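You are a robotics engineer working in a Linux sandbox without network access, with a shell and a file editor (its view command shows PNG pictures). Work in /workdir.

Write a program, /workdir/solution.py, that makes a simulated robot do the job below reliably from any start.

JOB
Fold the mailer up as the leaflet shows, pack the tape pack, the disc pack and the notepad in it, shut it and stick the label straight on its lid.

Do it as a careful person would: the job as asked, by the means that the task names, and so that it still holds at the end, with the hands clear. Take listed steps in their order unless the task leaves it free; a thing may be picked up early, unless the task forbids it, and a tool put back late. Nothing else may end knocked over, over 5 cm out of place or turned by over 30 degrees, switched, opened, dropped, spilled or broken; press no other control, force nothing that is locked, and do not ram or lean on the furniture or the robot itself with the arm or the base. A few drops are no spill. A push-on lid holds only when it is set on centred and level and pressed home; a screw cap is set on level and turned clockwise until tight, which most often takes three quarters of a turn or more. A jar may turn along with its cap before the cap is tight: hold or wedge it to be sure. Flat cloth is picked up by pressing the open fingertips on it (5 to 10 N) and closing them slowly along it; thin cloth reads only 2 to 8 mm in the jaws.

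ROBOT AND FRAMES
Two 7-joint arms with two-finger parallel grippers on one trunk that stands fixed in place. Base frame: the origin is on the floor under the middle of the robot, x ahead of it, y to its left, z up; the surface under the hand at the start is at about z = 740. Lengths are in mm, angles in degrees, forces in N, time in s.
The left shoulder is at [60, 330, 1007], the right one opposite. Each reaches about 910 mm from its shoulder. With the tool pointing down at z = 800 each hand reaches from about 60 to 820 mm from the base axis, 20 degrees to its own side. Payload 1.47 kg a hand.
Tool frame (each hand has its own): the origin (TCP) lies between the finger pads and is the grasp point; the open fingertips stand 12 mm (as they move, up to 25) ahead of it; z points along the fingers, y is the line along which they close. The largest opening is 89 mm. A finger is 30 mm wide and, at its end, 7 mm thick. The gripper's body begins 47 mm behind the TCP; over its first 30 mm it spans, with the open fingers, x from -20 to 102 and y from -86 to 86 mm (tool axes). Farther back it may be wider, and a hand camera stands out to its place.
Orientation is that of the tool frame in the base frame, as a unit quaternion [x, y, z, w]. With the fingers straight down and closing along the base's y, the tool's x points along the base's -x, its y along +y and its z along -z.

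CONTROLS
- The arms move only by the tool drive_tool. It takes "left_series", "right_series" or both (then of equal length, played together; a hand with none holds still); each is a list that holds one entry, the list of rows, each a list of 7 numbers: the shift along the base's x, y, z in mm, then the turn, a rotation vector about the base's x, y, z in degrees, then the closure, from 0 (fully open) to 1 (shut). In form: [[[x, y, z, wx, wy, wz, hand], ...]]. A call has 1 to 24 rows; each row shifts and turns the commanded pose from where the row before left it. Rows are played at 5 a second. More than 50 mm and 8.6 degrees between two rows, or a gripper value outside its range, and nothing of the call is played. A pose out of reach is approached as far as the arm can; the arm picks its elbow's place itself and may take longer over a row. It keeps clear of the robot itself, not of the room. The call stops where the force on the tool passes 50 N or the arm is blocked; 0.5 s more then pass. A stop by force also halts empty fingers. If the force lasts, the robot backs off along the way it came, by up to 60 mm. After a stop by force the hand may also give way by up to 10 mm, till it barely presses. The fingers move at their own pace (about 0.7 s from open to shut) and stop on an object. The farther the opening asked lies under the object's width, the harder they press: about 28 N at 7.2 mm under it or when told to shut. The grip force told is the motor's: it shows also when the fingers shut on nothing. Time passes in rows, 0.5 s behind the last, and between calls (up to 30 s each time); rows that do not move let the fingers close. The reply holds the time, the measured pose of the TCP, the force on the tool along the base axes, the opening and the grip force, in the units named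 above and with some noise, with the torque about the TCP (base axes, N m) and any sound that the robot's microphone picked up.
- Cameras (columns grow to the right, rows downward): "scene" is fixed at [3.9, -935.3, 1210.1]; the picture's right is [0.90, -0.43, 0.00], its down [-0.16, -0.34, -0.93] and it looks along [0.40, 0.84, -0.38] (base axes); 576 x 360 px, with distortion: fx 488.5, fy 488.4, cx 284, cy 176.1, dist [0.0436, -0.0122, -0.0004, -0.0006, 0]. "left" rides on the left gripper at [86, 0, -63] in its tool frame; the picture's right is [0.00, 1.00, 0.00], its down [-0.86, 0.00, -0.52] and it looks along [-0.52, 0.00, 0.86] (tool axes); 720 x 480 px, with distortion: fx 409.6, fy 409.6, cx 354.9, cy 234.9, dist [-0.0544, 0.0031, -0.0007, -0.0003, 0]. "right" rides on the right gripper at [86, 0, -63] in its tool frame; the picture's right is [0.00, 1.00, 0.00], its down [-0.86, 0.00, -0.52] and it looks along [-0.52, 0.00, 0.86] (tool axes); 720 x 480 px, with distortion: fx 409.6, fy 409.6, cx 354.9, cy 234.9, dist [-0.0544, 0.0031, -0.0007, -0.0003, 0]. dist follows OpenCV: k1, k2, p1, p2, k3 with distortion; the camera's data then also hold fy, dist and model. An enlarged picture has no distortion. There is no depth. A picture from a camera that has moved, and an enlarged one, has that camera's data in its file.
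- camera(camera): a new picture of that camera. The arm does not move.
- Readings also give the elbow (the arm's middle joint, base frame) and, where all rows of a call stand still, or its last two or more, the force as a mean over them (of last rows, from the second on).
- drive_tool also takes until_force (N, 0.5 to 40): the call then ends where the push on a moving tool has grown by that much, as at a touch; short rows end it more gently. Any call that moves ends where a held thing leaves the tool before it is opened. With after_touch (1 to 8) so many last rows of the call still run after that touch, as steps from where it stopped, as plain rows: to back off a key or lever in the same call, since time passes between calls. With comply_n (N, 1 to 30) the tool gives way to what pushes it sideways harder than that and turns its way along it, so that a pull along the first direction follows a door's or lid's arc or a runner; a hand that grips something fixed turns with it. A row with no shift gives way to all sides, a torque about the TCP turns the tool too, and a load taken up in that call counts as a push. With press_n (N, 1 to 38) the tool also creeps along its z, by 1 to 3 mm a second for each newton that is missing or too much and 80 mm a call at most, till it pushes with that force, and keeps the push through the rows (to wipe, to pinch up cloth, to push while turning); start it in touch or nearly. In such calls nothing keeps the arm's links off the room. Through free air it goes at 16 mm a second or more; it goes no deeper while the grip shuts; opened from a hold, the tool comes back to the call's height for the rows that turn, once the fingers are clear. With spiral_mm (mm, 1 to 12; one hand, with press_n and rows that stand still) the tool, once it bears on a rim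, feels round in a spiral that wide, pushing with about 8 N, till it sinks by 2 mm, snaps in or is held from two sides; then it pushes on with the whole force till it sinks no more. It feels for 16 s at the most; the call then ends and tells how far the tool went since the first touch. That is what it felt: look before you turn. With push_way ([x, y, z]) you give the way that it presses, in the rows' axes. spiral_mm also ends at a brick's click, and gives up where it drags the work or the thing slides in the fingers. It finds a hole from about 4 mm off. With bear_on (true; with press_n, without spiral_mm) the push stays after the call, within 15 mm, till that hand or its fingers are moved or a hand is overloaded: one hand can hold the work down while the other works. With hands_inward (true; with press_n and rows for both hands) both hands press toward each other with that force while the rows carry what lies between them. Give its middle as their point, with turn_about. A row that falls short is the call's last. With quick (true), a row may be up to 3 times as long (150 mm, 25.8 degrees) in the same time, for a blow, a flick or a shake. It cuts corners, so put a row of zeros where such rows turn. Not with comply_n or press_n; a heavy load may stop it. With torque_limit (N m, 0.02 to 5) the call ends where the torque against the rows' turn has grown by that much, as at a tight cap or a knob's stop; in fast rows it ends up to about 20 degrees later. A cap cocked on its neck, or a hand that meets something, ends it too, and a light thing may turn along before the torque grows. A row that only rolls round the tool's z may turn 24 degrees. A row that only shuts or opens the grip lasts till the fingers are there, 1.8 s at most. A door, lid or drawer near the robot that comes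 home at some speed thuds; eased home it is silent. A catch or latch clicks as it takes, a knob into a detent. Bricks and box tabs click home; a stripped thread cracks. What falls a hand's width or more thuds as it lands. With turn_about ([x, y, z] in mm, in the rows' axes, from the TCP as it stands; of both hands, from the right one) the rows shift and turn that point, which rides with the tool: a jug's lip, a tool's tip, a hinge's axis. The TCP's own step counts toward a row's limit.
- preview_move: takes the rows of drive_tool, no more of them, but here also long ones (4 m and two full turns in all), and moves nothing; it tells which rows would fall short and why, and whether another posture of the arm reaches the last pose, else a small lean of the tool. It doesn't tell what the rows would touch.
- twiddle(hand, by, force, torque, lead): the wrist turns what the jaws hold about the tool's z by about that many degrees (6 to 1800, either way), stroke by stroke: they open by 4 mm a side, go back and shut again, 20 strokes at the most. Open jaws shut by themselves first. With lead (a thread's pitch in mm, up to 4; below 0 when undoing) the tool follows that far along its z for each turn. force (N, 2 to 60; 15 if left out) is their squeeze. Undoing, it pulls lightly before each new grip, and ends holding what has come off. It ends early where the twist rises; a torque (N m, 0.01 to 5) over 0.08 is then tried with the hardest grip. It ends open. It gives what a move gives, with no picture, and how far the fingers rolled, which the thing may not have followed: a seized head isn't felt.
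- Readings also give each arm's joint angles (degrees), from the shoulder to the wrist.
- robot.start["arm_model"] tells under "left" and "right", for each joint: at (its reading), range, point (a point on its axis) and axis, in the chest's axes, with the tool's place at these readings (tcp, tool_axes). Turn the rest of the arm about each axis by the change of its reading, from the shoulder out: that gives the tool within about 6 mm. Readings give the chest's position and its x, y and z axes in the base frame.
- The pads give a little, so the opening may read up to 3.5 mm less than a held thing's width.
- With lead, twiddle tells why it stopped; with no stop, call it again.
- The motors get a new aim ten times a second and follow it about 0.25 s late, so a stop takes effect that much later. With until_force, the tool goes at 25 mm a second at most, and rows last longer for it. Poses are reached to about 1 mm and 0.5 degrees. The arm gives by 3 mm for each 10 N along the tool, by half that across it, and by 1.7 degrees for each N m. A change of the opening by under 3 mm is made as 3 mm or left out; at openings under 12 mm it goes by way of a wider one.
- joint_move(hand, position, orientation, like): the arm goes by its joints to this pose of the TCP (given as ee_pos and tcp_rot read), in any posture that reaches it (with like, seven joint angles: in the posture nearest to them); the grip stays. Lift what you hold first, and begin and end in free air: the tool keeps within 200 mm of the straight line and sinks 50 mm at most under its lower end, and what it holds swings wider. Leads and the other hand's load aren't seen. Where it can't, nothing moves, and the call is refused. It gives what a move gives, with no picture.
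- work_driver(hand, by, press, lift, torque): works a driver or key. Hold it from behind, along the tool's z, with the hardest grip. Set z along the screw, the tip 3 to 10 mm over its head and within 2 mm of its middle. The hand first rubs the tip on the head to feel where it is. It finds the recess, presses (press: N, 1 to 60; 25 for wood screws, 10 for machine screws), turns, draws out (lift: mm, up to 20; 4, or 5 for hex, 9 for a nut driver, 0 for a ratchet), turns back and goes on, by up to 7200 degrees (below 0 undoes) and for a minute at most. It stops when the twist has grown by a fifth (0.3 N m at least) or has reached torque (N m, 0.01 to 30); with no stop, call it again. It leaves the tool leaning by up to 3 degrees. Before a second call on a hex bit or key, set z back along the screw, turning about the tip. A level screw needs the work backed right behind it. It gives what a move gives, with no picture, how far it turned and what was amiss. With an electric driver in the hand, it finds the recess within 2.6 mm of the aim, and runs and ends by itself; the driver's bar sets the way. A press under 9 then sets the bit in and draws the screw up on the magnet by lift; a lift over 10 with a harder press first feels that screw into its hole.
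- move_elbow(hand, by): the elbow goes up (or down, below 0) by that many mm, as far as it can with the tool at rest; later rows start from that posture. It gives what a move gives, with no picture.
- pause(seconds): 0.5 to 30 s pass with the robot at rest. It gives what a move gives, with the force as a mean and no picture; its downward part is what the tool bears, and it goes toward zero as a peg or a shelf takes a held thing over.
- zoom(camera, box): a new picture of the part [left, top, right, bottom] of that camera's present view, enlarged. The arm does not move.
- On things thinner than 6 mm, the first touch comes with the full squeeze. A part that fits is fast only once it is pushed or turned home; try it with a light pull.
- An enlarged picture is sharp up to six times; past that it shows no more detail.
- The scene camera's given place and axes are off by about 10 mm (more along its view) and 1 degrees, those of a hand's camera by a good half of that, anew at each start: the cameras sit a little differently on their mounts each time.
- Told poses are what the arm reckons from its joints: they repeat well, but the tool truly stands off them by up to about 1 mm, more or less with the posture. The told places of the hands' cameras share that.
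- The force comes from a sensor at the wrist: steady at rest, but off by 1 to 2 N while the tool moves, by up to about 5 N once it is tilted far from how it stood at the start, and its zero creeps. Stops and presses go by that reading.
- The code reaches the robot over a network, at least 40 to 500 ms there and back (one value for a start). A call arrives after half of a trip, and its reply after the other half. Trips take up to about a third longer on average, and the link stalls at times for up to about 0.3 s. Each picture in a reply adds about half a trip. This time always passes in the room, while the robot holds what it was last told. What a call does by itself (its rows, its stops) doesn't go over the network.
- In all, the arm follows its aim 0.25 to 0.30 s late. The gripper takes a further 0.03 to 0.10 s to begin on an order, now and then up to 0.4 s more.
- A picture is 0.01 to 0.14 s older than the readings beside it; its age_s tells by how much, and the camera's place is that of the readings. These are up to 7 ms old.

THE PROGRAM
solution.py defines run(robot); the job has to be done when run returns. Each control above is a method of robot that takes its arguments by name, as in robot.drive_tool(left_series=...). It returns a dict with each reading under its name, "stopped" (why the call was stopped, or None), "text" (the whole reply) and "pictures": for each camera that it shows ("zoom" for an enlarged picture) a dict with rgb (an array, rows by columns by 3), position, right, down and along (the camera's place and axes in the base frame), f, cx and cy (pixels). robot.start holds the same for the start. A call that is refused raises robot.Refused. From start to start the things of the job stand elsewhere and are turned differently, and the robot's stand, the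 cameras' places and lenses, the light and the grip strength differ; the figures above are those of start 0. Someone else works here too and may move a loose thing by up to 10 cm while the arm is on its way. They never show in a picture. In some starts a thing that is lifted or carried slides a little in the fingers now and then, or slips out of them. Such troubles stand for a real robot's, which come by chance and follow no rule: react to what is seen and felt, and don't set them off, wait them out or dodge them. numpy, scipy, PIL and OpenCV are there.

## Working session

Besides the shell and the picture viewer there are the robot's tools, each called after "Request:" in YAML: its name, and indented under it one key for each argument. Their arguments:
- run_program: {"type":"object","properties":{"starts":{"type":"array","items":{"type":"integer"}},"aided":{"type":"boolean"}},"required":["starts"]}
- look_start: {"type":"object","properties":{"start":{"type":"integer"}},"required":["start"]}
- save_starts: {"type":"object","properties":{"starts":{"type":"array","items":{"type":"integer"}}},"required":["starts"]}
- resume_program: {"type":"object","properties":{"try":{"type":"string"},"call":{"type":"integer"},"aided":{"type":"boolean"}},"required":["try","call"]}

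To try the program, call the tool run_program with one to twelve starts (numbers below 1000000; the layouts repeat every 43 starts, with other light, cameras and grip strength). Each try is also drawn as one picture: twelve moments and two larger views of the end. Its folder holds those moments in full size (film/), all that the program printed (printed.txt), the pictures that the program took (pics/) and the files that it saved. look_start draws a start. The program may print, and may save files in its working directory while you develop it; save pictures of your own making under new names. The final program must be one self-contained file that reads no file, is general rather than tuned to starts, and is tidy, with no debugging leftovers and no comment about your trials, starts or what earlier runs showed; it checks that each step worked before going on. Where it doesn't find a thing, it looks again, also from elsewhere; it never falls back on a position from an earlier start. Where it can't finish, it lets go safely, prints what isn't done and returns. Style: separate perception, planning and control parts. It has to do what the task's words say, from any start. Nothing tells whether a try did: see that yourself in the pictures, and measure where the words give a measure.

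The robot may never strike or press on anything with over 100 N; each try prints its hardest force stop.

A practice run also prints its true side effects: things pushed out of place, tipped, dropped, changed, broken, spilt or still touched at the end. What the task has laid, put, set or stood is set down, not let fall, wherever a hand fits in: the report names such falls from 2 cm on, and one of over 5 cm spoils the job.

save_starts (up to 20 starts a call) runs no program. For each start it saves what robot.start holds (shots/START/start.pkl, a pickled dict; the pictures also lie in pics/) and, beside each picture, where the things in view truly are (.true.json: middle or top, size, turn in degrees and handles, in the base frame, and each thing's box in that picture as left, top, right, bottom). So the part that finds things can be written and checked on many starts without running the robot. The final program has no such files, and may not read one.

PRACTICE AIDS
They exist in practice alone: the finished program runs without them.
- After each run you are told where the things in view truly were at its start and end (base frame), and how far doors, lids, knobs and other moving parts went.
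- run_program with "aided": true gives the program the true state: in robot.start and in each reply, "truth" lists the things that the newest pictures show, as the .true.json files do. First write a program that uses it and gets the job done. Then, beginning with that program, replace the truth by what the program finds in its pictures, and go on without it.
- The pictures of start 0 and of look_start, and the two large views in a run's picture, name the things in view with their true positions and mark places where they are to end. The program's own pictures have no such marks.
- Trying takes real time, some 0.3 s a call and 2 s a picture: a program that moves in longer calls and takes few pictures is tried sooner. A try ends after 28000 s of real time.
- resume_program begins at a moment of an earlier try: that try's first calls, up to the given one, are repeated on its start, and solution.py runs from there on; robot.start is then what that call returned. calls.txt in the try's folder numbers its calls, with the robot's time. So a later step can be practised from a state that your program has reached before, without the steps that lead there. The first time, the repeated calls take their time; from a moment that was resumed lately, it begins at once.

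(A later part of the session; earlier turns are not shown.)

Request:
run_program:
  starts: [132,123,104,105,108,95,96,97,98,100,107,110]
  aided: true

```text
start 132: the program ran to its end; ended at 768 s after 395 calls; force stops 0; side effects: none; picture: runs/083_start132/film.png
truly, at the start (base frame, mm): mailer middle [389.0, -164.0, 741.0], turned -60.0 degrees; tape pack middle [302.0, 236.0, 756.0], turned -88.0 degrees; mailer inside top [393.0, -162.0, 743.0], turned -60.0 degrees; disc pack middle [402.0, 235.0, 756.0], turned -95.0 degrees; notepad middle [502.0, 234.0, 756.0], turned -86.0 degrees; label middle [345.0, -534.0, 815.0], turned -73.0 degrees; mailer left lid wing middle [498.0, 37.0, 741.0], turned to 0.0 degrees (shut 90.0, open 0.0); mailer left back ear middle [409.0, -5.0, 741.0], turned to 0.0 degrees (shut 90.0, open 0.0); goods board middle [402.0, 235.0, 744.0], turned -91.0 degrees; mailer right outer wall middle [459.0, -285.0, 741.0], turned to 0.0 degrees (shut 90.0, open 0.0); mailer front wall middle [305.0, -212.0, 741.0], turned to 0.0 degrees (shut 90.0, open 0.0); mailer right front ear middle [369.0, -322.0, 741.0], turned to -0.0 degrees (shut 90.0, open 0.0); mailer right wall top middle [479.0, -319.0, 741.0], turned to 0.0 degrees (shut 90.0, open 0.0); mailer left wall top middle [299.0, -8.0, 741.0], turned to 0.0 degrees (shut 90.0, open 0.0); mailer left inner wall middle [280.0, 26.0, 741.0], turned to 0.0 degrees (shut 90.0, open 0.0); mailer back wall middle [474.0, -115.0, 741.0], turned to -0.0 degrees (shut 90.0, open 0.0)
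truly, at the end (base frame, mm): label middle [472.0, -92.0, 814.0], turned -90.0 degrees; cream t-shirt middle [556.0, 499.0, 775.0], its own corners (two of the hem, then the upper outer ends) [[524.0, 487.0, 753.0], [550.0, 481.0, 746.0], [614.0, 413.0, 746.0], [528.0, 599.0, 747.0]], the middle of its top edge [599.0, 516.0, 747.0], 21% lying open; plywood tub middle [555.0, 500.0, 780.0], turned -90.0 degrees; goods board middle [402.0, 235.0, 744.0], turned -91.0 degrees; label feeder middle [381.0, -523.0, 777.0], turned -73.0 degrees
truly, parts that move: mailer left lid wing turns from 90 (shut) to 0 (open) degrees: 0 at the start, 0 to 153.6 on the way, 90 at the end; mailer left back ear turns from 90 (shut) to 0 (open) degrees: 0 at the start, -18.6 to 146.6 on the way, 89.6 at the end; mailer right outer wall turns from 90 (shut) to 0 (open) degrees: 0 at the start, 0 to 90.3 on the way, 89.6 at the end; mailer front wall turns from 90 (shut) to 0 (open) degrees: 0 at the start, 0 to 150.7 on the way, 89.4 at the end; mailer right front ear turns from 90 (shut) to 0 (open) degrees: -0 at the start, -38.1 to 143.9 on the way, 89.5 at the end; mailer right wall top turns from 90 (shut) to 0 (open) degrees: 0 at the start, 0 to 97.7 on the way, 91.8 at the end; mailer left wall top turns from 90 (shut) to 0 (open) degrees: 0 at the start, 0 to 97.8 on the way, 88.8 at the end; mailer left inner wall turns from 90 (shut) to 0 (open) degrees: 0 at the start, 0 to 109 on the way, 90.6 at the end
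DONE 10

start 123: the program ran to its end; ended at 993 s after 430 calls; force stops 0; side effects: none; picture: runs/083_start123/film.png
truly, at the start (base frame, mm): mailer middle [367.0, -143.0, 741.0], turned -83.0 degrees; tape pack middle [273.0, 227.0, 756.0], turned -85.0 degrees; mailer inside top [371.0, -143.0, 743.0], turned -83.0 degrees; disc pack middle [373.0, 230.0, 756.0], turned -92.0 degrees; notepad middle [473.0, 233.0, 756.0], turned -83.0 degrees; label middle [309.0, -459.0, 815.0], turned -100.0 degrees; goods board middle [373.0, 230.0, 744.0], turned -88.0 degrees; mailer left inner wall middle [339.0, 74.0, 741.0], turned to 0.0 degrees (shut 90.0, open 0.0); mailer left lid wing middle [545.0, -1.0, 741.0], turned to 0.0 degrees (shut 90.0, open 0.0); mailer left back ear middle [447.0, -5.0, 741.0], turned to 0.0 degrees (shut 90.0, open 0.0); mailer left wall top middle [344.0, 35.0, 741.0], turned to 0.0 degrees (shut 90.0, open 0.0); mailer right outer wall middle [384.0, -282.0, 741.0], turned to 0.0 degrees (shut 90.0, open 0.0); mailer right wall top middle [389.0, -322.0, 741.0], turned to 0.0 degrees (shut 90.0, open 0.0); mailer right back ear middle [478.0, -258.0, 741.0], turned to 0.0 degrees (shut 90.0, open 0.0); cream t-shirt middle [556.0, 499.0, 775.0], its own corners (two of the hem, then the upper outer ends) [[524.0, 487.0, 753.0], [550.0, 481.0, 746.0], [614.0, 413.0, 746.0], [528.0, 599.0, 747.0]], the middle of its top edge [599.0, 516.0, 747.0], 21% lying open; mailer right front ear middle [287.0, -282.0, 741.0], turned to -0.0 degrees (shut 90.0, open 0.0)
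truly, at the end (base frame, mm): label middle [468.0, -95.0, 814.0], turned -90.0 degrees; cream t-shirt middle [556.0, 499.0, 775.0], its own corners (two of the hem, then the upper outer ends) [[524.0, 487.0, 753.0], [550.0, 481.0, 746.0], [614.0, 413.0, 746.0], [528.0, 599.0, 747.0]], the middle of its top edge [599.0, 516.0, 747.0], 21% lying open; plywood tub middle [555.0, 500.0, 780.0], turned -90.0 degrees; goods board middle [373.0, 230.0, 744.0], turned -88.0 degrees; label feeder middle [346.0, -466.0, 777.0], turned -100.0 degrees
truly, parts that move: mailer left inner wall turns from 90 (shut) to 0 (open) degrees: 0 at the start, 0 to 109.1 on the way, 90.6 at the end; mailer left lid wing turns from 90 (shut) to 0 (open) degrees: 0 at the start, -0.7 to 155.3 on the way, 91.4 at the end; mailer left back ear turns from 90 (shut) to 0 (open) degrees: 0 at the start, -19.2 to 145.9 on the way, 89.6 at the end; mailer left wall top turns from 90 (shut) to 0 (open) degrees: 0 at the start, 0 to 98.1 on the way, 88.9 at the end; mailer right outer wall turns from 90 (shut) to 0 (open) degrees: 0 at the start, 0 to 90.2 on the way, 89.6 at the end; mailer right wall top turns from 90 (shut) to 0 (open) degrees: 0 at the start, 0 to 98.2 on the way, 89.2 at the end; mailer right back ear turns from 90 (shut) to 0 (open) degrees: 0 at the start, -6.7 to 149.6 on the way, 89.6 at the end; mailer right front ear turns from 90 (shut) to 0 (open) degrees: -0 at the start, -35.6 to 143.9 on the way, 89.5 at the end
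DONE 10

start 104: the program ran to its end; ended at 821 s after 399 calls; force stops 0; side effects: none; picture: runs/083_start104/film.png
truly, at the start (base frame, mm): mailer middle [511.0, -35.0, 741.0], turned -103.0 degrees; tape pack middle [452.0, 341.0, 756.0], turned -86.0 degrees; mailer inside top [514.0, -36.0, 743.0], turned -103.0 degrees; disc pack middle [552.0, 343.0, 756.0], turned -93.0 degrees; notepad middle [652.0, 344.0, 756.0], turned -84.0 degrees; label middle [512.0, -397.0, 815.0], turned -74.0 degrees; mailer right front ear middle [388.0, -138.0, 741.0], turned to -0.0 degrees (shut 90.0, open 0.0); mailer front wall middle [415.0, -14.0, 741.0], turned to 0.0 degrees (shut 90.0, open 0.0); mailer left front ear middle [445.0, 111.0, 741.0], turned to -0.0 degrees (shut 90.0, open 0.0); mailer right outer wall middle [480.0, -172.0, 741.0], turned to 0.0 degrees (shut 90.0, open 0.0); mailer right wall top middle [471.0, -211.0, 741.0], turned to 0.0 degrees (shut 90.0, open 0.0); mailer left inner wall middle [559.0, 178.0, 741.0], turned to 0.0 degrees (shut 90.0, open 0.0); mailer left wall top middle [550.0, 140.0, 741.0], turned to 0.0 degrees (shut 90.0, open 0.0); mailer left outer wall middle [542.0, 101.0, 741.0], turned to 0.0 degrees (shut 90.0, open 0.0); mailer right inner wall middle [462.0, -249.0, 741.0], turned to 0.0 degrees (shut 90.0, open 0.0); goods board middle [552.0, 343.0, 744.0], turned -89.0 degrees
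truly, at the end (base frame, mm): label middle [469.0, -90.0, 814.0], turned -89.0 degrees; goods board middle [552.0, 343.0, 744.0], turned -89.0 degrees; cream t-shirt middle [706.0, 598.0, 775.0], its own corners (two of the hem, then the upper outer ends) [[674.0, 587.0, 753.0], [700.0, 580.0, 746.0], [764.0, 512.0, 746.0], [679.0, 698.0, 747.0]], the middle of its top edge [750.0, 615.0, 747.0], 21% lying open; sponge middle [180.0, 688.0, 876.0]; label feeder middle [548.0, -387.0, 777.0], turned -74.0 degrees; plywood tub middle [705.0, 600.0, 780.0], turned -90.0 degrees
truly, parts that move: mailer right front ear turns from 90 (shut) to 0 (open) degrees: -0 at the start, -36.9 to 141.2 on the way, 89.5 at the end; mailer front wall turns from 90 (shut) to 0 (open) degrees: 0 at the start, 0 to 150.5 on the way, 89.3 at the end; mailer left front ear turns from 90 (shut) to 0 (open) degrees: -0 at the start, -36.9 to 141.9 on the way, 89.5 at the end; mailer right outer wall turns from 90 (shut) to 0 (open) degrees: 0 at the start, 0 to 90.3 on the way, 89.6 at the end; mailer right wall top turns from 90 (shut) to 0 (open) degrees: 0 at the start, -0.1 to 97.9 on the way, 91 at the end; mailer left inner wall turns from 90 (shut) to 0 (open) degrees: 0 at the start, 0 to 109.3 on the way, 90.2 at the end; mailer left wall top turns from 90 (shut) to 0 (open) degrees: 0 at the start, 0 to 98.6 on the way, 89.3 at the end; mailer left outer wall turns from 90 (shut) to 0 (open) degrees: 0 at the start, 0 to 90.3 on the way, 89.6 at the end
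DONE 10

start 105: the program ran to its end; ended at 941 s after 405 calls; force stops 0; side effects: none; picture: runs/083_start105/film.png
truly, at the start (base frame, mm): mailer middle [509.0, -59.0, 741.0], turned -111.0 degrees; tape pack middle [435.0, 338.0, 756.0], turned -90.0 degrees; mailer inside top [513.0, -60.0, 743.0], turned -111.0 degrees; disc pack middle [535.0, 333.0, 756.0], turned -97.0 degrees; notepad middle [635.0, 328.0, 756.0], turned -88.0 degrees; label middle [539.0, -392.0, 815.0], turned -84.0 degrees; mailer right outer wall middle [458.0, -189.0, 741.0], turned to 0.0 degrees (shut 90.0, open 0.0); mailer right front ear middle [373.0, -142.0, 741.0], turned to -0.0 degrees (shut 90.0, open 0.0); mailer right wall top middle [444.0, -226.0, 741.0], turned to 0.0 degrees (shut 90.0, open 0.0); mailer front wall middle [418.0, -23.0, 741.0], turned to 0.0 degrees (shut 90.0, open 0.0); mailer right inner wall middle [430.0, -263.0, 741.0], turned to 0.0 degrees (shut 90.0, open 0.0); mailer right back ear middle [553.0, -213.0, 741.0], turned to 0.0 degrees (shut 90.0, open 0.0); mailer back wall middle [601.0, -94.0, 741.0], turned to -0.0 degrees (shut 90.0, open 0.0); mailer right lid wing middle [647.0, -240.0, 741.0], turned to 0.0 degrees (shut 90.0, open 0.0); mailer left front ear middle [465.0, 95.0, 741.0], turned to -0.0 degrees (shut 90.0, open 0.0); mailer left outer wall middle [560.0, 72.0, 741.0], turned to 0.0 degrees (shut 90.0, open 0.0)
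truly, at the end (base frame, mm): label middle [469.0, -90.0, 814.0], turned -90.0 degrees; goods board middle [535.0, 333.0, 744.0], turned -93.0 degrees; sponge middle [180.0, 688.0, 876.0]; cream t-shirt middle [706.0, 599.0, 775.0], its own corners (two of the hem, then the upper outer ends) [[674.0, 587.0, 753.0], [699.0, 581.0, 746.0], [764.0, 513.0, 746.0], [678.0, 699.0, 747.0]], the middle of its top edge [749.0, 616.0, 747.0], 21% lying open; plywood tub middle [705.0, 600.0, 780.0], turned -90.0 degrees; label feeder middle [576.0, -388.0, 777.0], turned -84.0 degrees
truly, parts that move: mailer right outer wall turns from 90 (shut) to 0 (open) degrees: 0 at the start, -5.5 to 90.3 on the way, 89.6 at the end; mailer right front ear turns from 90 (shut) to 0 (open) degrees: -0 at the start, -30.7 to 143.1 on the way, 89.5 at the end; mailer right wall top turns from 90 (shut) to 0 (open) degrees: 0 at the start, -1.4 to 98.1 on the way, 90.9 at the end; mailer front wall turns from 90 (shut) to 0 (open) degrees: 0 at the start, 0 to 149 on the way, 89.4 at the end; mailer right inner wall turns from 90 (shut) to 0 (open) degrees: 0 at the start, 0 to 109.6 on the way, 88.5 at the end; mailer right back ear turns from 90 (shut) to 0 (open) degrees: 0 at the start, -7.8 to 149.8 on the way, 89.6 at the end; mailer back wall turns from 90 (shut) to 0 (open) degrees: -0 at the start, -0 to 145.2 on the way, 90.7 at the end; mailer right lid wing turns from 90 (shut) to 0 (open) degrees: 0 at the start, -0.4 to 157 on the way, 92.7 at the end
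DONE 10

start 108: the program ran to its end; ended at 782 s after 392 calls; force stops 0; side effects: none; picture: runs/083_start108/film.png
truly, at the start (base frame, mm): mailer middle [567.0, -62.0, 741.0], turned -122.0 degrees; tape pack middle [683.0, 342.0, 756.0], turned 96.0 degrees; mailer inside top [571.0, -64.0, 743.0], turned -122.0 degrees; disc pack middle [583.0, 336.0, 756.0], turned 89.0 degrees; notepad middle [484.0, 331.0, 756.0], turned 98.0 degrees; label middle [479.0, -414.0, 815.0], turned -61.0 degrees; mailer right outer wall middle [494.0, -181.0, 741.0], turned to 0.0 degrees (shut 90.0, open 0.0); mailer right wall top middle [473.0, -215.0, 741.0], turned to 0.0 degrees (shut 90.0, open 0.0); mailer right front ear middle [418.0, -120.0, 741.0], turned to -0.0 degrees (shut 90.0, open 0.0); mailer right inner wall middle [453.0, -249.0, 741.0], turned to 0.0 degrees (shut 90.0, open 0.0); mailer right back ear middle [583.0, -221.0, 741.0], turned to 0.0 degrees (shut 90.0, open 0.0); mailer front wall middle [484.0, -11.0, 741.0], turned to 0.0 degrees (shut 90.0, open 0.0); mailer back wall middle [651.0, -113.0, 741.0], turned to -0.0 degrees (shut 90.0, open 0.0); label feeder middle [511.0, -396.0, 777.0], turned -61.0 degrees; mailer right lid wing middle [671.0, -266.0, 741.0], turned to 0.0 degrees (shut 90.0, open 0.0); mailer lid middle [733.0, -164.0, 741.0], turned to -0.0 degrees (shut 90.0, open 0.0)
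truly, at the end (base frame, mm): label middle [471.0, -93.0, 814.0], turned -90.0 degrees; goods board middle [583.0, 336.0, 744.0], turned 93.0 degrees; cream t-shirt middle [706.0, 598.0, 775.0], its own corners (two of the hem, then the upper outer ends) [[674.0, 587.0, 753.0], [700.0, 580.0, 746.0], [764.0, 512.0, 746.0], [679.0, 698.0, 747.0]], the middle of its top edge [750.0, 615.0, 747.0], 21% lying open; label feeder middle [511.0, -396.0, 777.0], turned -61.0 degrees; plywood tub middle [705.0, 600.0, 780.0], turned -90.0 degrees
truly, parts that move: mailer right outer wall turns from 90 (shut) to 0 (open) degrees: 0 at the start, 0 to 90.3 on the way, 89.6 at the end; mailer right wall top turns from 90 (shut) to 0 (open) degrees: 0 at the start, 0 to 98.1 on the way, 91.1 at the end; mailer right front ear turns from 90 (shut) to 0 (open) degrees: -0 at the start, -35.2 to 144.1 on the way, 89.5 at the end; mailer right inner wall turns from 90 (shut) to 0 (open) degrees: 0 at the start, 0 to 108 on the way, 88.4 at the end; mailer right back ear turns from 90 (shut) to 0 (open) degrees: 0 at the start, -7.1 to 146.9 on the way, 89.6 at the end; mailer front wall turns from 90 (shut) to 0 (open) degrees: 0 at the start, 0 to 150.1 on the way, 89.4 at the end; mailer back wall turns from 90 (shut) to 0 (open) degrees: -0 at the start, -0 to 145 on the way, 90.7 at the end; mailer right lid wing turns from 90 (shut) to 0 (open) degrees: 0 at the start, -1.2 to 156.5 on the way, 92 at the end
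DONE 10

start 95: the program ran to its end; ended at 855 s after 395 calls; force stops 0; side effects: none; picture: runs/083_start95/film.png
truly, at the start (base frame, mm): mailer middle [345.0, -67.0, 741.0], turned -99.0 degrees; tape pack middle [286.0, 337.0, 756.0], turned -88.0 degrees; mailer inside top [349.0, -68.0, 743.0], turned -99.0 degrees; disc pack middle [386.0, 336.0, 756.0], turned -95.0 degrees; notepad middle [486.0, 334.0, 756.0], turned -86.0 degrees; label middle [335.0, -440.0, 815.0], turned -64.0 degrees; mailer back wall middle [442.0, -83.0, 741.0], turned to -0.0 degrees (shut 90.0, open 0.0); mailer right back ear middle [421.0, -209.0, 741.0], turned to 0.0 degrees (shut 90.0, open 0.0); goods board middle [386.0, 336.0, 744.0], turned -91.0 degrees; mailer lid middle [537.0, -98.0, 741.0], turned to -0.0 degrees (shut 90.0, open 0.0); mailer right lid wing middle [518.0, -216.0, 741.0], turned to 0.0 degrees (shut 90.0, open 0.0); mailer right outer wall middle [323.0, -206.0, 741.0], turned to 0.0 degrees (shut 90.0, open 0.0); mailer left inner wall middle [380.0, 149.0, 741.0], turned to 0.0 degrees (shut 90.0, open 0.0); mailer left back ear middle [461.0, 43.0, 741.0], turned to 0.0 degrees (shut 90.0, open 0.0); mailer right wall top middle [317.0, -245.0, 741.0], turned to 0.0 degrees (shut 90.0, open 0.0); mailer left lid wing middle [556.0, 20.0, 741.0], turned to 0.0 degrees (shut 90.0, open 0.0)
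truly, at the end (base frame, mm): label middle [472.0, -92.0, 814.0], turned -90.0 degrees; goods board middle [386.0, 336.0, 744.0], turned -91.0 degrees; cream t-shirt middle [556.0, 599.0, 775.0], its own corners (two of the hem, then the upper outer ends) [[524.0, 587.0, 753.0], [549.0, 581.0, 746.0], [614.0, 513.0, 746.0], [528.0, 699.0, 747.0]], the middle of its top edge [599.0, 616.0, 747.0], 21% lying open; plywood tub middle [555.0, 600.0, 780.0], turned -90.0 degrees; label feeder middle [370.0, -429.0, 777.0], turned -68.0 degrees
truly, parts that move: mailer back wall turns from 90 (shut) to 0 (open) degrees: -0 at the start, -0.1 to 144.9 on the way, 90.7 at the end; mailer right back ear turns from 90 (shut) to 0 (open) degrees: 0 at the start, -7.1 to 150.8 on the way, 89.6 at the end; mailer lid turns from 90 (shut) to 0 (open) degrees: -0 at the start, -1.8 to 91.5 on the way, 91.5 at the end; mailer right lid wing turns from 90 (shut) to 0 (open) degrees: 0 at the start, -1.2 to 153.4 on the way, 90.1 at the end; mailer right outer wall turns from 90 (shut) to 0 (open) degrees: 0 at the start, 0 to 90.3 on the way, 89.6 at the end; mailer left inner wall turns from 90 (shut) to 0 (open) degrees: 0 at the start, 0 to 109.2 on the way, 89.7 at the end; mailer left back ear turns from 90 (shut) to 0 (open) degrees: 0 at the start, -19.9 to 144 on the way, 89.6 at the end; mailer right wall top turns from 90 (shut) to 0 (open) degrees: 0 at the start, -1.4 to 94.8 on the way, 90.2 at the end
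DONE 10

start 96: the program ran to its end; ended at 907 s after 400 calls; force stops 0; side effects: none; picture: runs/083_start96/film.png
truly, at the start (base frame, mm): mailer middle [461.0, -155.0, 741.0], turned -94.0 degrees; tape pack middle [340.0, 195.0, 756.0], turned -87.0 degrees; mailer inside top [465.0, -156.0, 743.0], turned -94.0 degrees; disc pack middle [440.0, 195.0, 756.0], turned -94.0 degrees; notepad middle [540.0, 195.0, 756.0], turned -85.0 degrees; label middle [443.0, -549.0, 815.0], turned -86.0 degrees; goods board middle [440.0, 195.0, 744.0], turned -90.0 degrees; mailer left inner wall middle [478.0, 63.0, 741.0], turned to 0.0 degrees (shut 90.0, open 0.0); mailer left front ear middle [374.0, -21.0, 741.0], turned to -0.0 degrees (shut 90.0, open 0.0); mailer right outer wall middle [450.0, -295.0, 741.0], turned to 0.0 degrees (shut 90.0, open 0.0); mailer left wall top middle [475.0, 24.0, 741.0], turned to 0.0 degrees (shut 90.0, open 0.0); mailer right front ear middle [355.0, -275.0, 741.0], turned to -0.0 degrees (shut 90.0, open 0.0); mailer right wall top middle [447.0, -335.0, 741.0], turned to 0.0 degrees (shut 90.0, open 0.0); mailer left outer wall middle [472.0, -16.0, 741.0], turned to 0.0 degrees (shut 90.0, open 0.0); mailer right inner wall middle [444.0, -374.0, 741.0], turned to 0.0 degrees (shut 90.0, open 0.0); mailer right back ear middle [547.0, -290.0, 741.0], turned to 0.0 degrees (shut 90.0, open 0.0)
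truly, at the end (base frame, mm): label middle [465.0, -139.0, 814.0], turned -90.0 degrees; cream t-shirt middle [606.0, 449.0, 775.0], its own corners (two of the hem, then the upper outer ends) [[574.0, 437.0, 753.0], [600.0, 431.0, 746.0], [664.0, 363.0, 746.0], [578.0, 549.0, 747.0]], the middle of its top edge [649.0, 466.0, 747.0], 21% lying open; plywood tub middle [605.0, 450.0, 780.0], turned -90.0 degrees; goods board middle [440.0, 195.0, 744.0], turned -90.0 degrees; mailer right wall top middle [466.0, -218.0, 814.0], turned to 91.9 degrees (shut 90.0, open 0.0); label feeder middle [480.0, -546.0, 777.0], turned -86.0 degrees
truly, parts that move: mailer left inner wall turns from 90 (shut) to 0 (open) degrees: 0 at the start, 0 to 109.7 on the way, 89.1 at the end; mailer left front ear turns from 90 (shut) to 0 (open) degrees: -0 at the start, -35.4 to 142.6 on the way, 89.5 at the end; mailer right outer wall turns from 90 (shut) to 0 (open) degrees: 0 at the start, 0 to 90.3 on the way, 89.6 at the end; mailer left wall top turns from 90 (shut) to 0 (open) degrees: 0 at the start, 0 to 98.2 on the way, 90.4 at the end; mailer right front ear turns from 90 (shut) to 0 (open) degrees: -0 at the start, -35.4 to 146.3 on the way, 89.5 at the end; mailer right wall top turns from 90 (shut) to 0 (open) degrees: 0 at the start, 0 to 97.9 on the way, 91.9 at the end; mailer left outer wall turns from 90 (shut) to 0 (open) degrees: 0 at the start, 0 to 90.3 on the way, 89.6 at the end; mailer right inner wall turns from 90 (shut) to 0 (open) degrees: 0 at the start, 0 to 109.2 on the way, 87.5 at the end
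DONE 10

start 97: the program ran to its end; ended at 947 s after 403 calls; force stops 0; side effects: none; picture: runs/083_start97/film.png
truly, at the start (base frame, mm): mailer middle [356.0, -39.0, 741.0], turned -116.0 degrees; tape pack middle [291.0, 335.0, 756.0], turned -84.0 degrees; mailer inside top [360.0, -41.0, 743.0], turned -116.0 degrees; disc pack middle [391.0, 339.0, 756.0], turned -91.0 degrees; notepad middle [491.0, 344.0, 756.0], turned -82.0 degrees; label middle [258.0, -399.0, 815.0], turned -98.0 degrees; mailer back wall middle [444.0, -82.0, 741.0], turned to -0.0 degrees (shut 90.0, open 0.0); mailer lid middle [531.0, -125.0, 741.0], turned to -0.0 degrees (shut 90.0, open 0.0); mailer left back ear middle [499.0, 33.0, 741.0], turned to 0.0 degrees (shut 90.0, open 0.0); goods board middle [391.0, 339.0, 744.0], turned -87.0 degrees; mailer right back ear middle [387.0, -196.0, 741.0], turned to 0.0 degrees (shut 90.0, open 0.0); mailer left lid wing middle [584.0, -18.0, 741.0], turned to 0.0 degrees (shut 90.0, open 0.0); mailer right lid wing middle [478.0, -232.0, 741.0], turned to 0.0 degrees (shut 90.0, open 0.0); mailer left outer wall middle [418.0, 87.0, 741.0], turned to 0.0 degrees (shut 90.0, open 0.0); mailer tuck flap middle [614.0, -166.0, 741.0], turned to -0.0 degrees (shut 90.0, open 0.0); mailer right outer wall middle [295.0, -165.0, 741.0], turned to 0.0 degrees (shut 90.0, open 0.0)
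truly, at the end (base frame, mm): label middle [471.0, -95.0, 814.0], turned -91.0 degrees; goods board middle [391.0, 339.0, 744.0], turned -87.0 degrees; cream t-shirt middle [556.0, 599.0, 775.0], its own corners (two of the hem, then the upper outer ends) [[524.0, 587.0, 753.0], [549.0, 581.0, 746.0], [614.0, 513.0, 746.0], [528.0, 699.0, 747.0]], the middle of its top edge [599.0, 616.0, 747.0], 21% lying open; plywood tub middle [555.0, 600.0, 780.0], turned -90.0 degrees; label feeder middle [295.0, -405.0, 777.0], turned -98.0 degrees
truly, parts that move: mailer back wall turns from 90 (shut) to 0 (open) degrees: -0 at the start, -0 to 143.7 on the way, 90.7 at the end; mailer lid turns from 90 (shut) to 0 (open) degrees: -0 at the start, -3.2 to 91.5 on the way, 91.5 at the end; mailer left back ear turns from 90 (shut) to 0 (open) degrees: 0 at the start, -17 to 148.6 on the way, 89.6 at the end; mailer right back ear turns from 90 (shut) to 0 (open) degrees: 0 at the start, -5.1 to 147.1 on the way, 89.6 at the end; mailer left lid wing turns from 90 (shut) to 0 (open) degrees: 0 at the start, -0.8 to 155.5 on the way, 91.9 at the end; mailer right lid wing turns from 90 (shut) to 0 (open) degrees: 0 at the start, -0.8 to 156.7 on the way, 92.5 at the end; mailer left outer wall turns from 90 (shut) to 0 (open) degrees: 0 at the start, 0 to 90.3 on the way, 89.6 at the end; mailer tuck flap turns from 90 (shut) to 0 (open) degrees: -0 at the start, -0.3 to 106.6 on the way, 88.1 at the end
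DONE 10

start 98: the program ran to its end; ended at 895 s after 410 calls; force stops 0; side effects: none; picture: runs/083_start98/film.png
truly, at the start (base frame, mm): mailer middle [359.0, -32.0, 741.0], turned -70.0 degrees; tape pack middle [350.0, 350.0, 756.0], turned -87.0 degrees; mailer inside top [363.0, -31.0, 743.0], turned -70.0 degrees; disc pack middle [450.0, 349.0, 756.0], turned -94.0 degrees; notepad middle [550.0, 349.0, 756.0], turned -85.0 degrees; label middle [441.0, -392.0, 815.0], turned -106.0 degrees; mailer right back ear middle [494.0, -119.0, 741.0], turned to 0.0 degrees (shut 90.0, open 0.0); mailer right outer wall middle [407.0, -163.0, 741.0], turned to 0.0 degrees (shut 90.0, open 0.0); mailer right wall top middle [421.0, -201.0, 741.0], turned to 0.0 degrees (shut 90.0, open 0.0); mailer back wall middle [451.0, 2.0, 741.0], turned to -0.0 degrees (shut 90.0, open 0.0); mailer right inner wall middle [435.0, -238.0, 741.0], turned to 0.0 degrees (shut 90.0, open 0.0); mailer right lid wing middle [583.0, -77.0, 741.0], turned to 0.0 degrees (shut 90.0, open 0.0); mailer right front ear middle [312.0, -185.0, 741.0], turned to -0.0 degrees (shut 90.0, open 0.0); mailer lid middle [542.0, 35.0, 741.0], turned to -0.0 degrees (shut 90.0, open 0.0); mailer front wall middle [267.0, -66.0, 741.0], turned to 0.0 degrees (shut 90.0, open 0.0); goods board middle [450.0, 349.0, 744.0], turned -90.0 degrees
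truly, at the end (base frame, mm): label middle [471.0, -92.0, 814.0], turned -91.0 degrees; goods board middle [450.0, 349.0, 744.0], turned -90.0 degrees; cream t-shirt middle [606.0, 598.0, 775.0], its own corners (two of the hem, then the upper outer ends) [[574.0, 587.0, 753.0], [600.0, 580.0, 746.0], [664.0, 512.0, 746.0], [579.0, 698.0, 747.0]], the middle of its top edge [650.0, 615.0, 747.0], 21% lying open; plywood tub middle [605.0, 600.0, 780.0], turned -90.0 degrees; label feeder middle [477.0, -402.0, 777.0], turned -106.0 degrees
truly, parts that move: mailer right back ear turns from 90 (shut) to 0 (open) degrees: 0 at the start, -6.7 to 149.8 on the way, 89.6 at the end; mailer right outer wall turns from 90 (shut) to 0 (open) degrees: 0 at the start, 0 to 90.3 on the way, 89.6 at the end; mailer right wall top turns from 90 (shut) to 0 (open) degrees: 0 at the start, 0 to 97.6 on the way, 89.8 at the end; mailer back wall turns from 90 (shut) to 0 (open) degrees: -0 at the start, -0 to 144.7 on the way, 90.7 at the end; mailer right inner wall turns from 90 (shut) to 0 (open) degrees: 0 at the start, 0 to 109.2 on the way, 89.6 at the end; mailer right lid wing turns from 90 (shut) to 0 (open) degrees: 0 at the start, -0.5 to 155.7 on the way, 91 at the end; mailer right front ear turns from 90 (shut) to 0 (open) degrees: -0 at the start, -34.1 to 140.4 on the way, 89.5 at the end; mailer lid turns from 90 (shut) to 0 (open) degrees: -0 at the start, -2 to 91.5 on the way, 91.5 at the end
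DONE 10

start 100: the program ran to its end; ended at 868 s after 396 calls; force stops 0; side effects: none; picture: runs/083_start100/film.png
truly, at the start (base frame, mm): mailer middle [440.0, -104.0, 741.0], turned -134.0 degrees; tape pack middle [288.0, 239.0, 756.0], turned -85.0 degrees; mailer inside top [443.0, -107.0, 743.0], turned -134.0 degrees; disc pack middle [388.0, 243.0, 756.0], turned -92.0 degrees; notepad middle [487.0, 247.0, 756.0], turned -83.0 degrees; label middle [404.0, -469.0, 815.0], turned -120.0 degrees; mailer back wall middle [511.0, -172.0, 741.0], turned to -0.0 degrees (shut 90.0, open 0.0); mailer right back ear middle [421.0, -263.0, 741.0], turned to 0.0 degrees (shut 90.0, open 0.0); mailer right outer wall middle [343.0, -205.0, 741.0], turned to 0.0 degrees (shut 90.0, open 0.0); mailer left front ear middle [459.0, 55.0, 741.0], turned to -0.0 degrees (shut 90.0, open 0.0); mailer right wall top middle [315.0, -234.0, 741.0], turned to 0.0 degrees (shut 90.0, open 0.0); goods board middle [388.0, 243.0, 744.0], turned -88.0 degrees; mailer front wall middle [369.0, -36.0, 741.0], turned to 0.0 degrees (shut 90.0, open 0.0); mailer right front ear middle [282.0, -129.0, 741.0], turned to -0.0 degrees (shut 90.0, open 0.0); mailer right inner wall middle [288.0, -262.0, 741.0], turned to 0.0 degrees (shut 90.0, open 0.0); mailer right lid wing middle [498.0, -325.0, 741.0], turned to 0.0 degrees (shut 90.0, open 0.0)
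truly, at the end (base frame, mm): label middle [470.0, -89.0, 814.0], turned -90.0 degrees; cream t-shirt middle [556.0, 499.0, 775.0], its own corners (two of the hem, then the upper outer ends) [[524.0, 487.0, 753.0], [550.0, 481.0, 746.0], [614.0, 413.0, 746.0], [528.0, 599.0, 747.0]], the middle of its top edge [599.0, 516.0, 747.0], 21% lying open; plywood tub middle [555.0, 500.0, 780.0], turned -90.0 degrees; goods board middle [388.0, 243.0, 744.0], turned -88.0 degrees; label feeder middle [436.0, -487.0, 777.0], turned -120.0 degrees
truly, parts that move: mailer back wall turns from 90 (shut) to 0 (open) degrees: -0 at the start, -0 to 144.8 on the way, 90.7 at the end; mailer right back ear turns from 90 (shut) to 0 (open) degrees: 0 at the start, -7 to 150.3 on the way, 89.6 at the end; mailer right outer wall turns from 90 (shut) to 0 (open) degrees: 0 at the start, 0 to 90.3 on the way, 89.6 at the end; mailer left front ear turns from 90 (shut) to 0 (open) degrees: -0 at the start, -33.3 to 144.5 on the way, 89.5 at the end; mailer right wall top turns from 90 (shut) to 0 (open) degrees: 0 at the start, 0 to 98.2 on the way, 91.6 at the end; mailer front wall turns from 90 (shut) to 0 (open) degrees: 0 at the start, 0 to 149.6 on the way, 89.4 at the end; mailer right front ear turns from 90 (shut) to 0 (open) degrees: -0 at the start, -33.3 to 144.5 on the way, 89.5 at the end; mailer right inner wall turns from 90 (shut) to 0 (open) degrees: 0 at the start, 0 to 109.4 on the way, 87.8 at the end
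DONE 10

start 107: the program ran to its end; ended at 868 s after 409 calls; force stops 0; side effects: none; picture: runs/083_start107/film.png
truly, at the start (base frame, mm): mailer middle [462.0, -11.0, 741.0], turned -62.0 degrees; tape pack middle [473.0, 339.0, 756.0], turned -87.0 degrees; mailer inside top [466.0, -9.0, 743.0], turned -62.0 degrees; disc pack middle [573.0, 338.0, 756.0], turned -94.0 degrees; notepad middle [673.0, 338.0, 756.0], turned -85.0 degrees; label middle [381.0, -377.0, 815.0], turned -86.0 degrees; mailer front wall middle [375.0, -56.0, 741.0], turned to 0.0 degrees (shut 90.0, open 0.0); mailer right front ear middle [436.0, -168.0, 741.0], turned to -0.0 degrees (shut 90.0, open 0.0); mailer left inner wall middle [360.0, 183.0, 741.0], turned to 0.0 degrees (shut 90.0, open 0.0); mailer left wall top middle [378.0, 149.0, 741.0], turned to 0.0 degrees (shut 90.0, open 0.0); mailer right outer wall middle [527.0, -134.0, 741.0], turned to 0.0 degrees (shut 90.0, open 0.0); mailer left outer wall middle [397.0, 113.0, 741.0], turned to 0.0 degrees (shut 90.0, open 0.0); mailer left front ear middle [317.0, 57.0, 741.0], turned to -0.0 degrees (shut 90.0, open 0.0); mailer left back ear middle [488.0, 147.0, 741.0], turned to 0.0 degrees (shut 90.0, open 0.0); mailer right wall top middle [546.0, -170.0, 741.0], turned to 0.0 degrees (shut 90.0, open 0.0); goods board middle [573.0, 338.0, 744.0], turned -90.0 degrees
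truly, at the end (base frame, mm): label middle [472.0, -88.0, 814.0], turned -88.0 degrees; goods board middle [573.0, 338.0, 744.0], turned -90.0 degrees; label feeder middle [418.0, -374.0, 777.0], turned -86.0 degrees; cream t-shirt middle [706.0, 599.0, 775.0], its own corners (two of the hem, then the upper outer ends) [[674.0, 587.0, 753.0], [699.0, 581.0, 746.0], [764.0, 513.0, 746.0], [678.0, 699.0, 747.0]], the middle of its top edge [749.0, 616.0, 747.0], 21% lying open; sponge middle [180.0, 688.0, 876.0]; plywood tub middle [705.0, 600.0, 780.0], turned -90.0 degrees
truly, parts that move: mailer front wall turns from 90 (shut) to 0 (open) degrees: 0 at the start, 0 to 149.1 on the way, 89.4 at the end; mailer right front ear turns from 90 (shut) to 0 (open) degrees: -0 at the start, -31 to 144.3 on the way, 89.5 at the end; mailer left inner wall turns from 90 (shut) to 0 (open) degrees: 0 at the start, 0 to 109.5 on the way, 88 at the end; mailer left wall top turns from 90 (shut) to 0 (open) degrees: 0 at the start, 0 to 98.3 on the way, 91.4 at the end; mailer right outer wall turns from 90 (shut) to 0 (open) degrees: 0 at the start, 0 to 90.3 on the way, 89.6 at the end; mailer left outer wall turns from 90 (shut) to 0 (open) degrees: 0 at the start, 0 to 90.3 on the way, 89.6 at the end; mailer left front ear turns from 90 (shut) to 0 (open) degrees: -0 at the start, -31 to 144.9 on the way, 89.5 at the end; mailer left back ear turns from 90 (shut) to 0 (open) degrees: 0 at the start, -18.8 to 147.6 on the way, 89.6 at the end
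DONE 10

start 110: the program ran to its end; ended at 813 s after 414 calls; force stops 0; side effects: none; picture: runs/083_start110/film.png
truly, at the start (base frame, mm): mailer middle [395.0, -53.0, 741.0], turned -80.0 degrees; tape pack middle [355.0, 287.0, 756.0], turned -86.0 degrees; mailer inside top [399.0, -53.0, 743.0], turned -80.0 degrees; disc pack middle [455.0, 289.0, 756.0], turned -93.0 degrees; notepad middle [555.0, 290.0, 756.0], turned -84.0 degrees; label middle [408.0, -419.0, 815.0], turned -90.0 degrees; goods board middle [455.0, 289.0, 744.0], turned -89.0 degrees; mailer left inner wall middle [358.0, 163.0, 741.0], turned to 0.0 degrees (shut 90.0, open 0.0); mailer left wall top middle [365.0, 124.0, 741.0], turned to 0.0 degrees (shut 90.0, open 0.0); mailer left back ear middle [469.0, 89.0, 741.0], turned to 0.0 degrees (shut 90.0, open 0.0); mailer left lid wing middle [567.0, 97.0, 741.0], turned to 0.0 degrees (shut 90.0, open 0.0); mailer left outer wall middle [372.0, 85.0, 741.0], turned to 0.0 degrees (shut 90.0, open 0.0); mailer right back ear middle [512.0, -163.0, 741.0], turned to 0.0 degrees (shut 90.0, open 0.0); mailer back wall middle [492.0, -37.0, 741.0], turned to -0.0 degrees (shut 90.0, open 0.0); mailer right outer wall middle [419.0, -191.0, 741.0], turned to 0.0 degrees (shut 90.0, open 0.0); mailer right wall top middle [425.0, -231.0, 741.0], turned to 0.0 degrees (shut 90.0, open 0.0)
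truly, at the end (base frame, mm): label middle [472.0, -93.0, 814.0], turned -90.0 degrees; goods board middle [455.0, 289.0, 744.0], turned -89.0 degrees; cream t-shirt middle [606.0, 548.0, 775.0], its own corners (two of the hem, then the upper outer ends) [[574.0, 537.0, 753.0], [600.0, 530.0, 746.0], [664.0, 462.0, 746.0], [579.0, 648.0, 747.0]], the middle of its top edge [650.0, 565.0, 747.0], 21% lying open; plywood tub middle [605.0, 550.0, 780.0], turned -90.0 degrees; label feeder middle [445.0, -418.0, 777.0], turned -90.0 degrees
truly, parts that move: mailer left inner wall turns from 90 (shut) to 0 (open) degrees: 0 at the start, 0 to 109.4 on the way, 89.7 at the end; mailer left wall top turns from 90 (shut) to 0 (open) degrees: 0 at the start, 0 to 98.2 on the way, 89.7 at the end; mailer left back ear turns from 90 (shut) to 0 (open) degrees: 0 at the start, -20.3 to 148.3 on the way, 89.6 at the end; mailer left lid wing turns from 90 (shut) to 0 (open) degrees: 0 at the start, -0.8 to 156.3 on the way, 91.9 at the end; mailer left outer wall turns from 90 (shut) to 0 (open) degrees: 0 at the start, 0 to 90.3 on the way, 89.6 at the end; mailer right back ear turns from 90 (shut) to 0 (open) degrees: 0 at the start, -7.3 to 147.3 on the way, 89.6 at the end; mailer back wall turns from 90 (shut) to 0 (open) degrees: -0 at the start, -0 to 145.1 on the way, 90.7 at the end; mailer right outer wall turns from 90 (shut) to 0 (open) degrees: 0 at the start, 0 to 90.3 on the way, 89.6 at the end
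DONE 10
```

```bash
cd /workdir; python3 dev/rep.py 083; wc -l src/*.py; ls
```

```text
start100 ag>=0.84 err<=2.5 84/84 83/83 74/74 87/87 74/73 72/73 73/72 89/90 83/86 84/92 | bel (array([-0.9,  0.1]), '0.5') | ['CK 10 396 t 867.6 box 469,-67 0']
     27 SPOT take_stock label None
     >> 330 stopped in row 4 (right hand): the held thing left the tool; the commanded pose is now the measured one
     L elbow max y (354, 1302, '290take_wall')  (([-6. ,  1.5]), '0.0')  droop (([-3.1,  1.2]), '0.8') L: R:
start104 ag>=0.85 err<=2.0 84/85 82/83 80/81 87/87 74/74 72/73 72/72 89/90 82/86 84/92 | abel (array([0.7, 1.4]), '-0.5') | ['CK 10 399 t 820.5 box 469,-68 0']
     207 CONF notepad None
     L elbow max y (354, 1295, '92take_front_w*')  (([-3., -0.]), '0.0')  droop (([0.1, 2.2]), '1.8') L:j7=-168@181raise_si R:j3=-78@367lay
start105 ag>=0.86 err<=2.2 84/85 84/83 73/74 87/87 73/73 71/72 72/72 89/89 82/86 84/92 | label (array([0.9, 0.6]), '0.0') | ['CK 10 405 t 940.6 box 471,-70 0']
     >> 231 stopped in row 3 (left hand): the held thing left the tool; the commanded pose is now the measured one
     >> 339 stopped in row 3 (right hand): the held thing left the tool; the commanded pose is now the measured one
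     L elbow max y (355, 1303, '299take_wall')  (([-3.,  0.]), '0.0')  droop (([1.6, 0.8]), '1.1') L:j7=-167@181raise_si R:j3=-78@373lay
start107 ag>=0.62 err<=3.3 85/85 82/82 80/81 87/87 74/74 74/74 72/72 88/90 82/86 83/92 | el (array([-1.7,  0.4]), '-0.5') | ['CK 10 409 t 867.7 box 469,-66 1']
     27 SPOT take_stock label None
     >> 60 stopped in row 6 (right hand): the held thing left the tool; the commanded pose is now the measured one
     >> 343 stopped in row 3 (right hand): the held thing left the tool; the commanded pose is now the measured one
     L elbow max y (364, 1287, '109take_front_w*')  (([-3.,  0.]), '-0.5')  droop (([0.4, 0.7]), '1.5') L: R:
start108 ag>=0.85 err<=2.6 85/85 82/82 80/80 87/87 75/75 73/74 71/71 89/90 82/85 84/92 | bel (array([ 0.6, -0.7]), '0.0') | ['CK 10 392 t 781.5 box 470,-71 0']
     L elbow max y (355, 1193, '248pick')  (([-3.,  0.]), '-0.5')  droop (([ 1.8, -1.5]), '1.5') L:j7=-171@181raise_si R:
start110 ag>=0.85 err<=2.0 86/85 82/83 80/80 87/87 74/74 73/74 72/72 89/90 82/85 84/92 | el (array([ 1. , -0.5]), '-0.5') | ['CK 10 414 t 813.3 box 469,-69 0']
     27 SPOT take_stock label None
     >> 236 heard: thud | stopped in row 9 (left hand): the held thing left the tool; the commanded pose is now the measured one
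     242 SPOT lies_inside disc pack None
     L elbow max y (355, 1298, '96take_front_w*')  (([-3., -0.]), '0.0')  droop (([-1. ,  1.5]), '1.0') L: R:j7=-161@198fold_rig
start123 ag>=0.85 err<=2.5 85/85 82/83 76/76 87/87 74/74 73/73 73/72 90/90 81/85 84/92 | el (array([-1.5,  1.7]), '-0.5') | ['CK 10 430 t 993.2 box 468,-73 0']
     27 SPOT take_stock label None
     46 SEE push_away ag 1.00 err [ 0.5 -1.9] 0.1 moved 22,-1
     >> 231 stopped in row 8 (left hand): the held thing left the tool; the commanded pose is now the measured one
     237 SPOT lies_inside notepad None
     L elbow max y (358, 1234, '283pick')  (([-4.5,  0. ]), '0.0')  droop (([-2.2,  1. ]), '1.7') L: R:
start132 ag>=0.85 err<=1.8 87/87 82/82 79/79 86/87 74/73 73/73 72/72 90/90 81/86 84/92 | label (array([0.3, 0.5]), '0.0') | ['CK 10 395 t 768.4 box 471,-70 0']
     27 SPOT take_stock label None
     L elbow max y (371, 1295, '57lift_front_w')  (([-4.5,  0. ]), '-0.5')  droop (([1.1, 0.9]), '1.7') L: R:j3=-116@364withdraw
start95 ag>=0.68 err<=4.3 87/87 82/82 79/79 87/87 75/75 74/74 73/72 90/90 82/86 84/92 | bel (array([-1.6,  2.5]), '0.5') | ['CK 10 395 t 855.2 box 469,-69 0']
     27 SPOT take_stock label None
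     62 SEE take_up_fron ag 0.68 err [ 3.4 -1.8] -0.6 moved -3,5
     135 SEE fold_ears ag 0.90 err [ 3.9 -1.8] -0.3 moved -4,1 back 74/74 lid -1/-1
     206 SEE check_tray ag 0.98 err [ 3.5 -1.4] -0.1 moved -5,0 lid -0/0
     226 SEE check_tray ag 0.98 err [ 3.4 -1.7] -0.1 moved 0,0 lid -0/0
     246 SEE check_tray ag 0.99 err [ 3.2 -1.8] -0.1 moved 0,0 lid -0/0
     265 SEE check_tray ag 0.98 err [ 3.1 -2. ] -0.1 moved 0,0 lid -0/0
     267 SEE check_tray ag 0.98 err [ 3.3 -1.6] -0.2 moved 0,0 lid -0/0
     L elbow max y (356, 1302, '290take_wall')  (([-6. ,  0.1]), '-0.5')  droop (([-1.9, -1. ]), '1.7') L:j7=-161@185raise_si R:
start96 ag>=0.85 err<=1.9 85/85 83/83 80/80 87/87 76/76 74/75 72/72 89/90 81/85 84/92 | bel (array([-0. ,  1.1]), '0.0') | ['CK 10 400 t 907.1 box 468,-119 -0']
     207 CONF notepad None
     >> 334 stopped in row 3 (right hand): the held thing left the tool; the commanded pose is now the measured one
     L elbow max y (351, 1304, '294take_wall')  (([-4.5, -0. ]), '0.5')  droop (([0.8, 1.3]), '1.2') L:j5=161@81overfold j6=-2@135fold_ear R:j3=-82@369withdraw
start97 ag>=0.85 err<=2.9 88/88 82/82 76/76 87/87 72/72 72/72 71/71 88/89 82/86 84/92 | bel (array([ 1.1, -1. ]), '0.0') | ['CK 10 403 t 946.4 box 469,-72 -1']
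     27 SPOT take_stock label None
     251 CONF tape pack None
     L elbow max y (490, 1120, '89overfold_bac')  (([-1.5,  0. ]), '0.0')  droop (([1. , 1.8]), '1.1') L:j3=103@92stand_up j5=174@85overfold j6=-53@92stand_up R:
start98 ag>=0.86 err<=2.4 87/87 82/83 81/81 87/87 75/74 74/74 73/72 89/90 82/86 83/92 | label (array([0.3, 1.4]), '0.5') | ['CK 10 410 t 895.0 box 469,-69 -0']
     27 SPOT take_stock tape pack None
     27 SPOT take_stock tape pack None
     27 SPOT take_stock tape pack None
     27 SPOT take_stock tape pack None
     27 SPOT take_stock label None
     46 SEE push_away ag 1.00 err [-0.5 -1.5] -0.1 moved 20,-1
     L elbow max y (358, 1297, '17take_stock')  (([-4.5, -0. ]), '0.0')  droop (([-0.3,  1.5]), '1.6') L:j7=-170@200raise_si R:
  144 src/a_base.py
   74 src/b_card.py
  400 src/c_sight.py
  120 src/c_tplan.py
  184 src/d_control.py
  190 src/d_eyes.py
  314 src/e_fold.py
   87 src/f_pack.py
  126 src/g_shut.py
  130 src/h_label.py
   42 src/z_run.py
 1811 total
dev
pics
runs
shots
solution.py
src
start0
v
```

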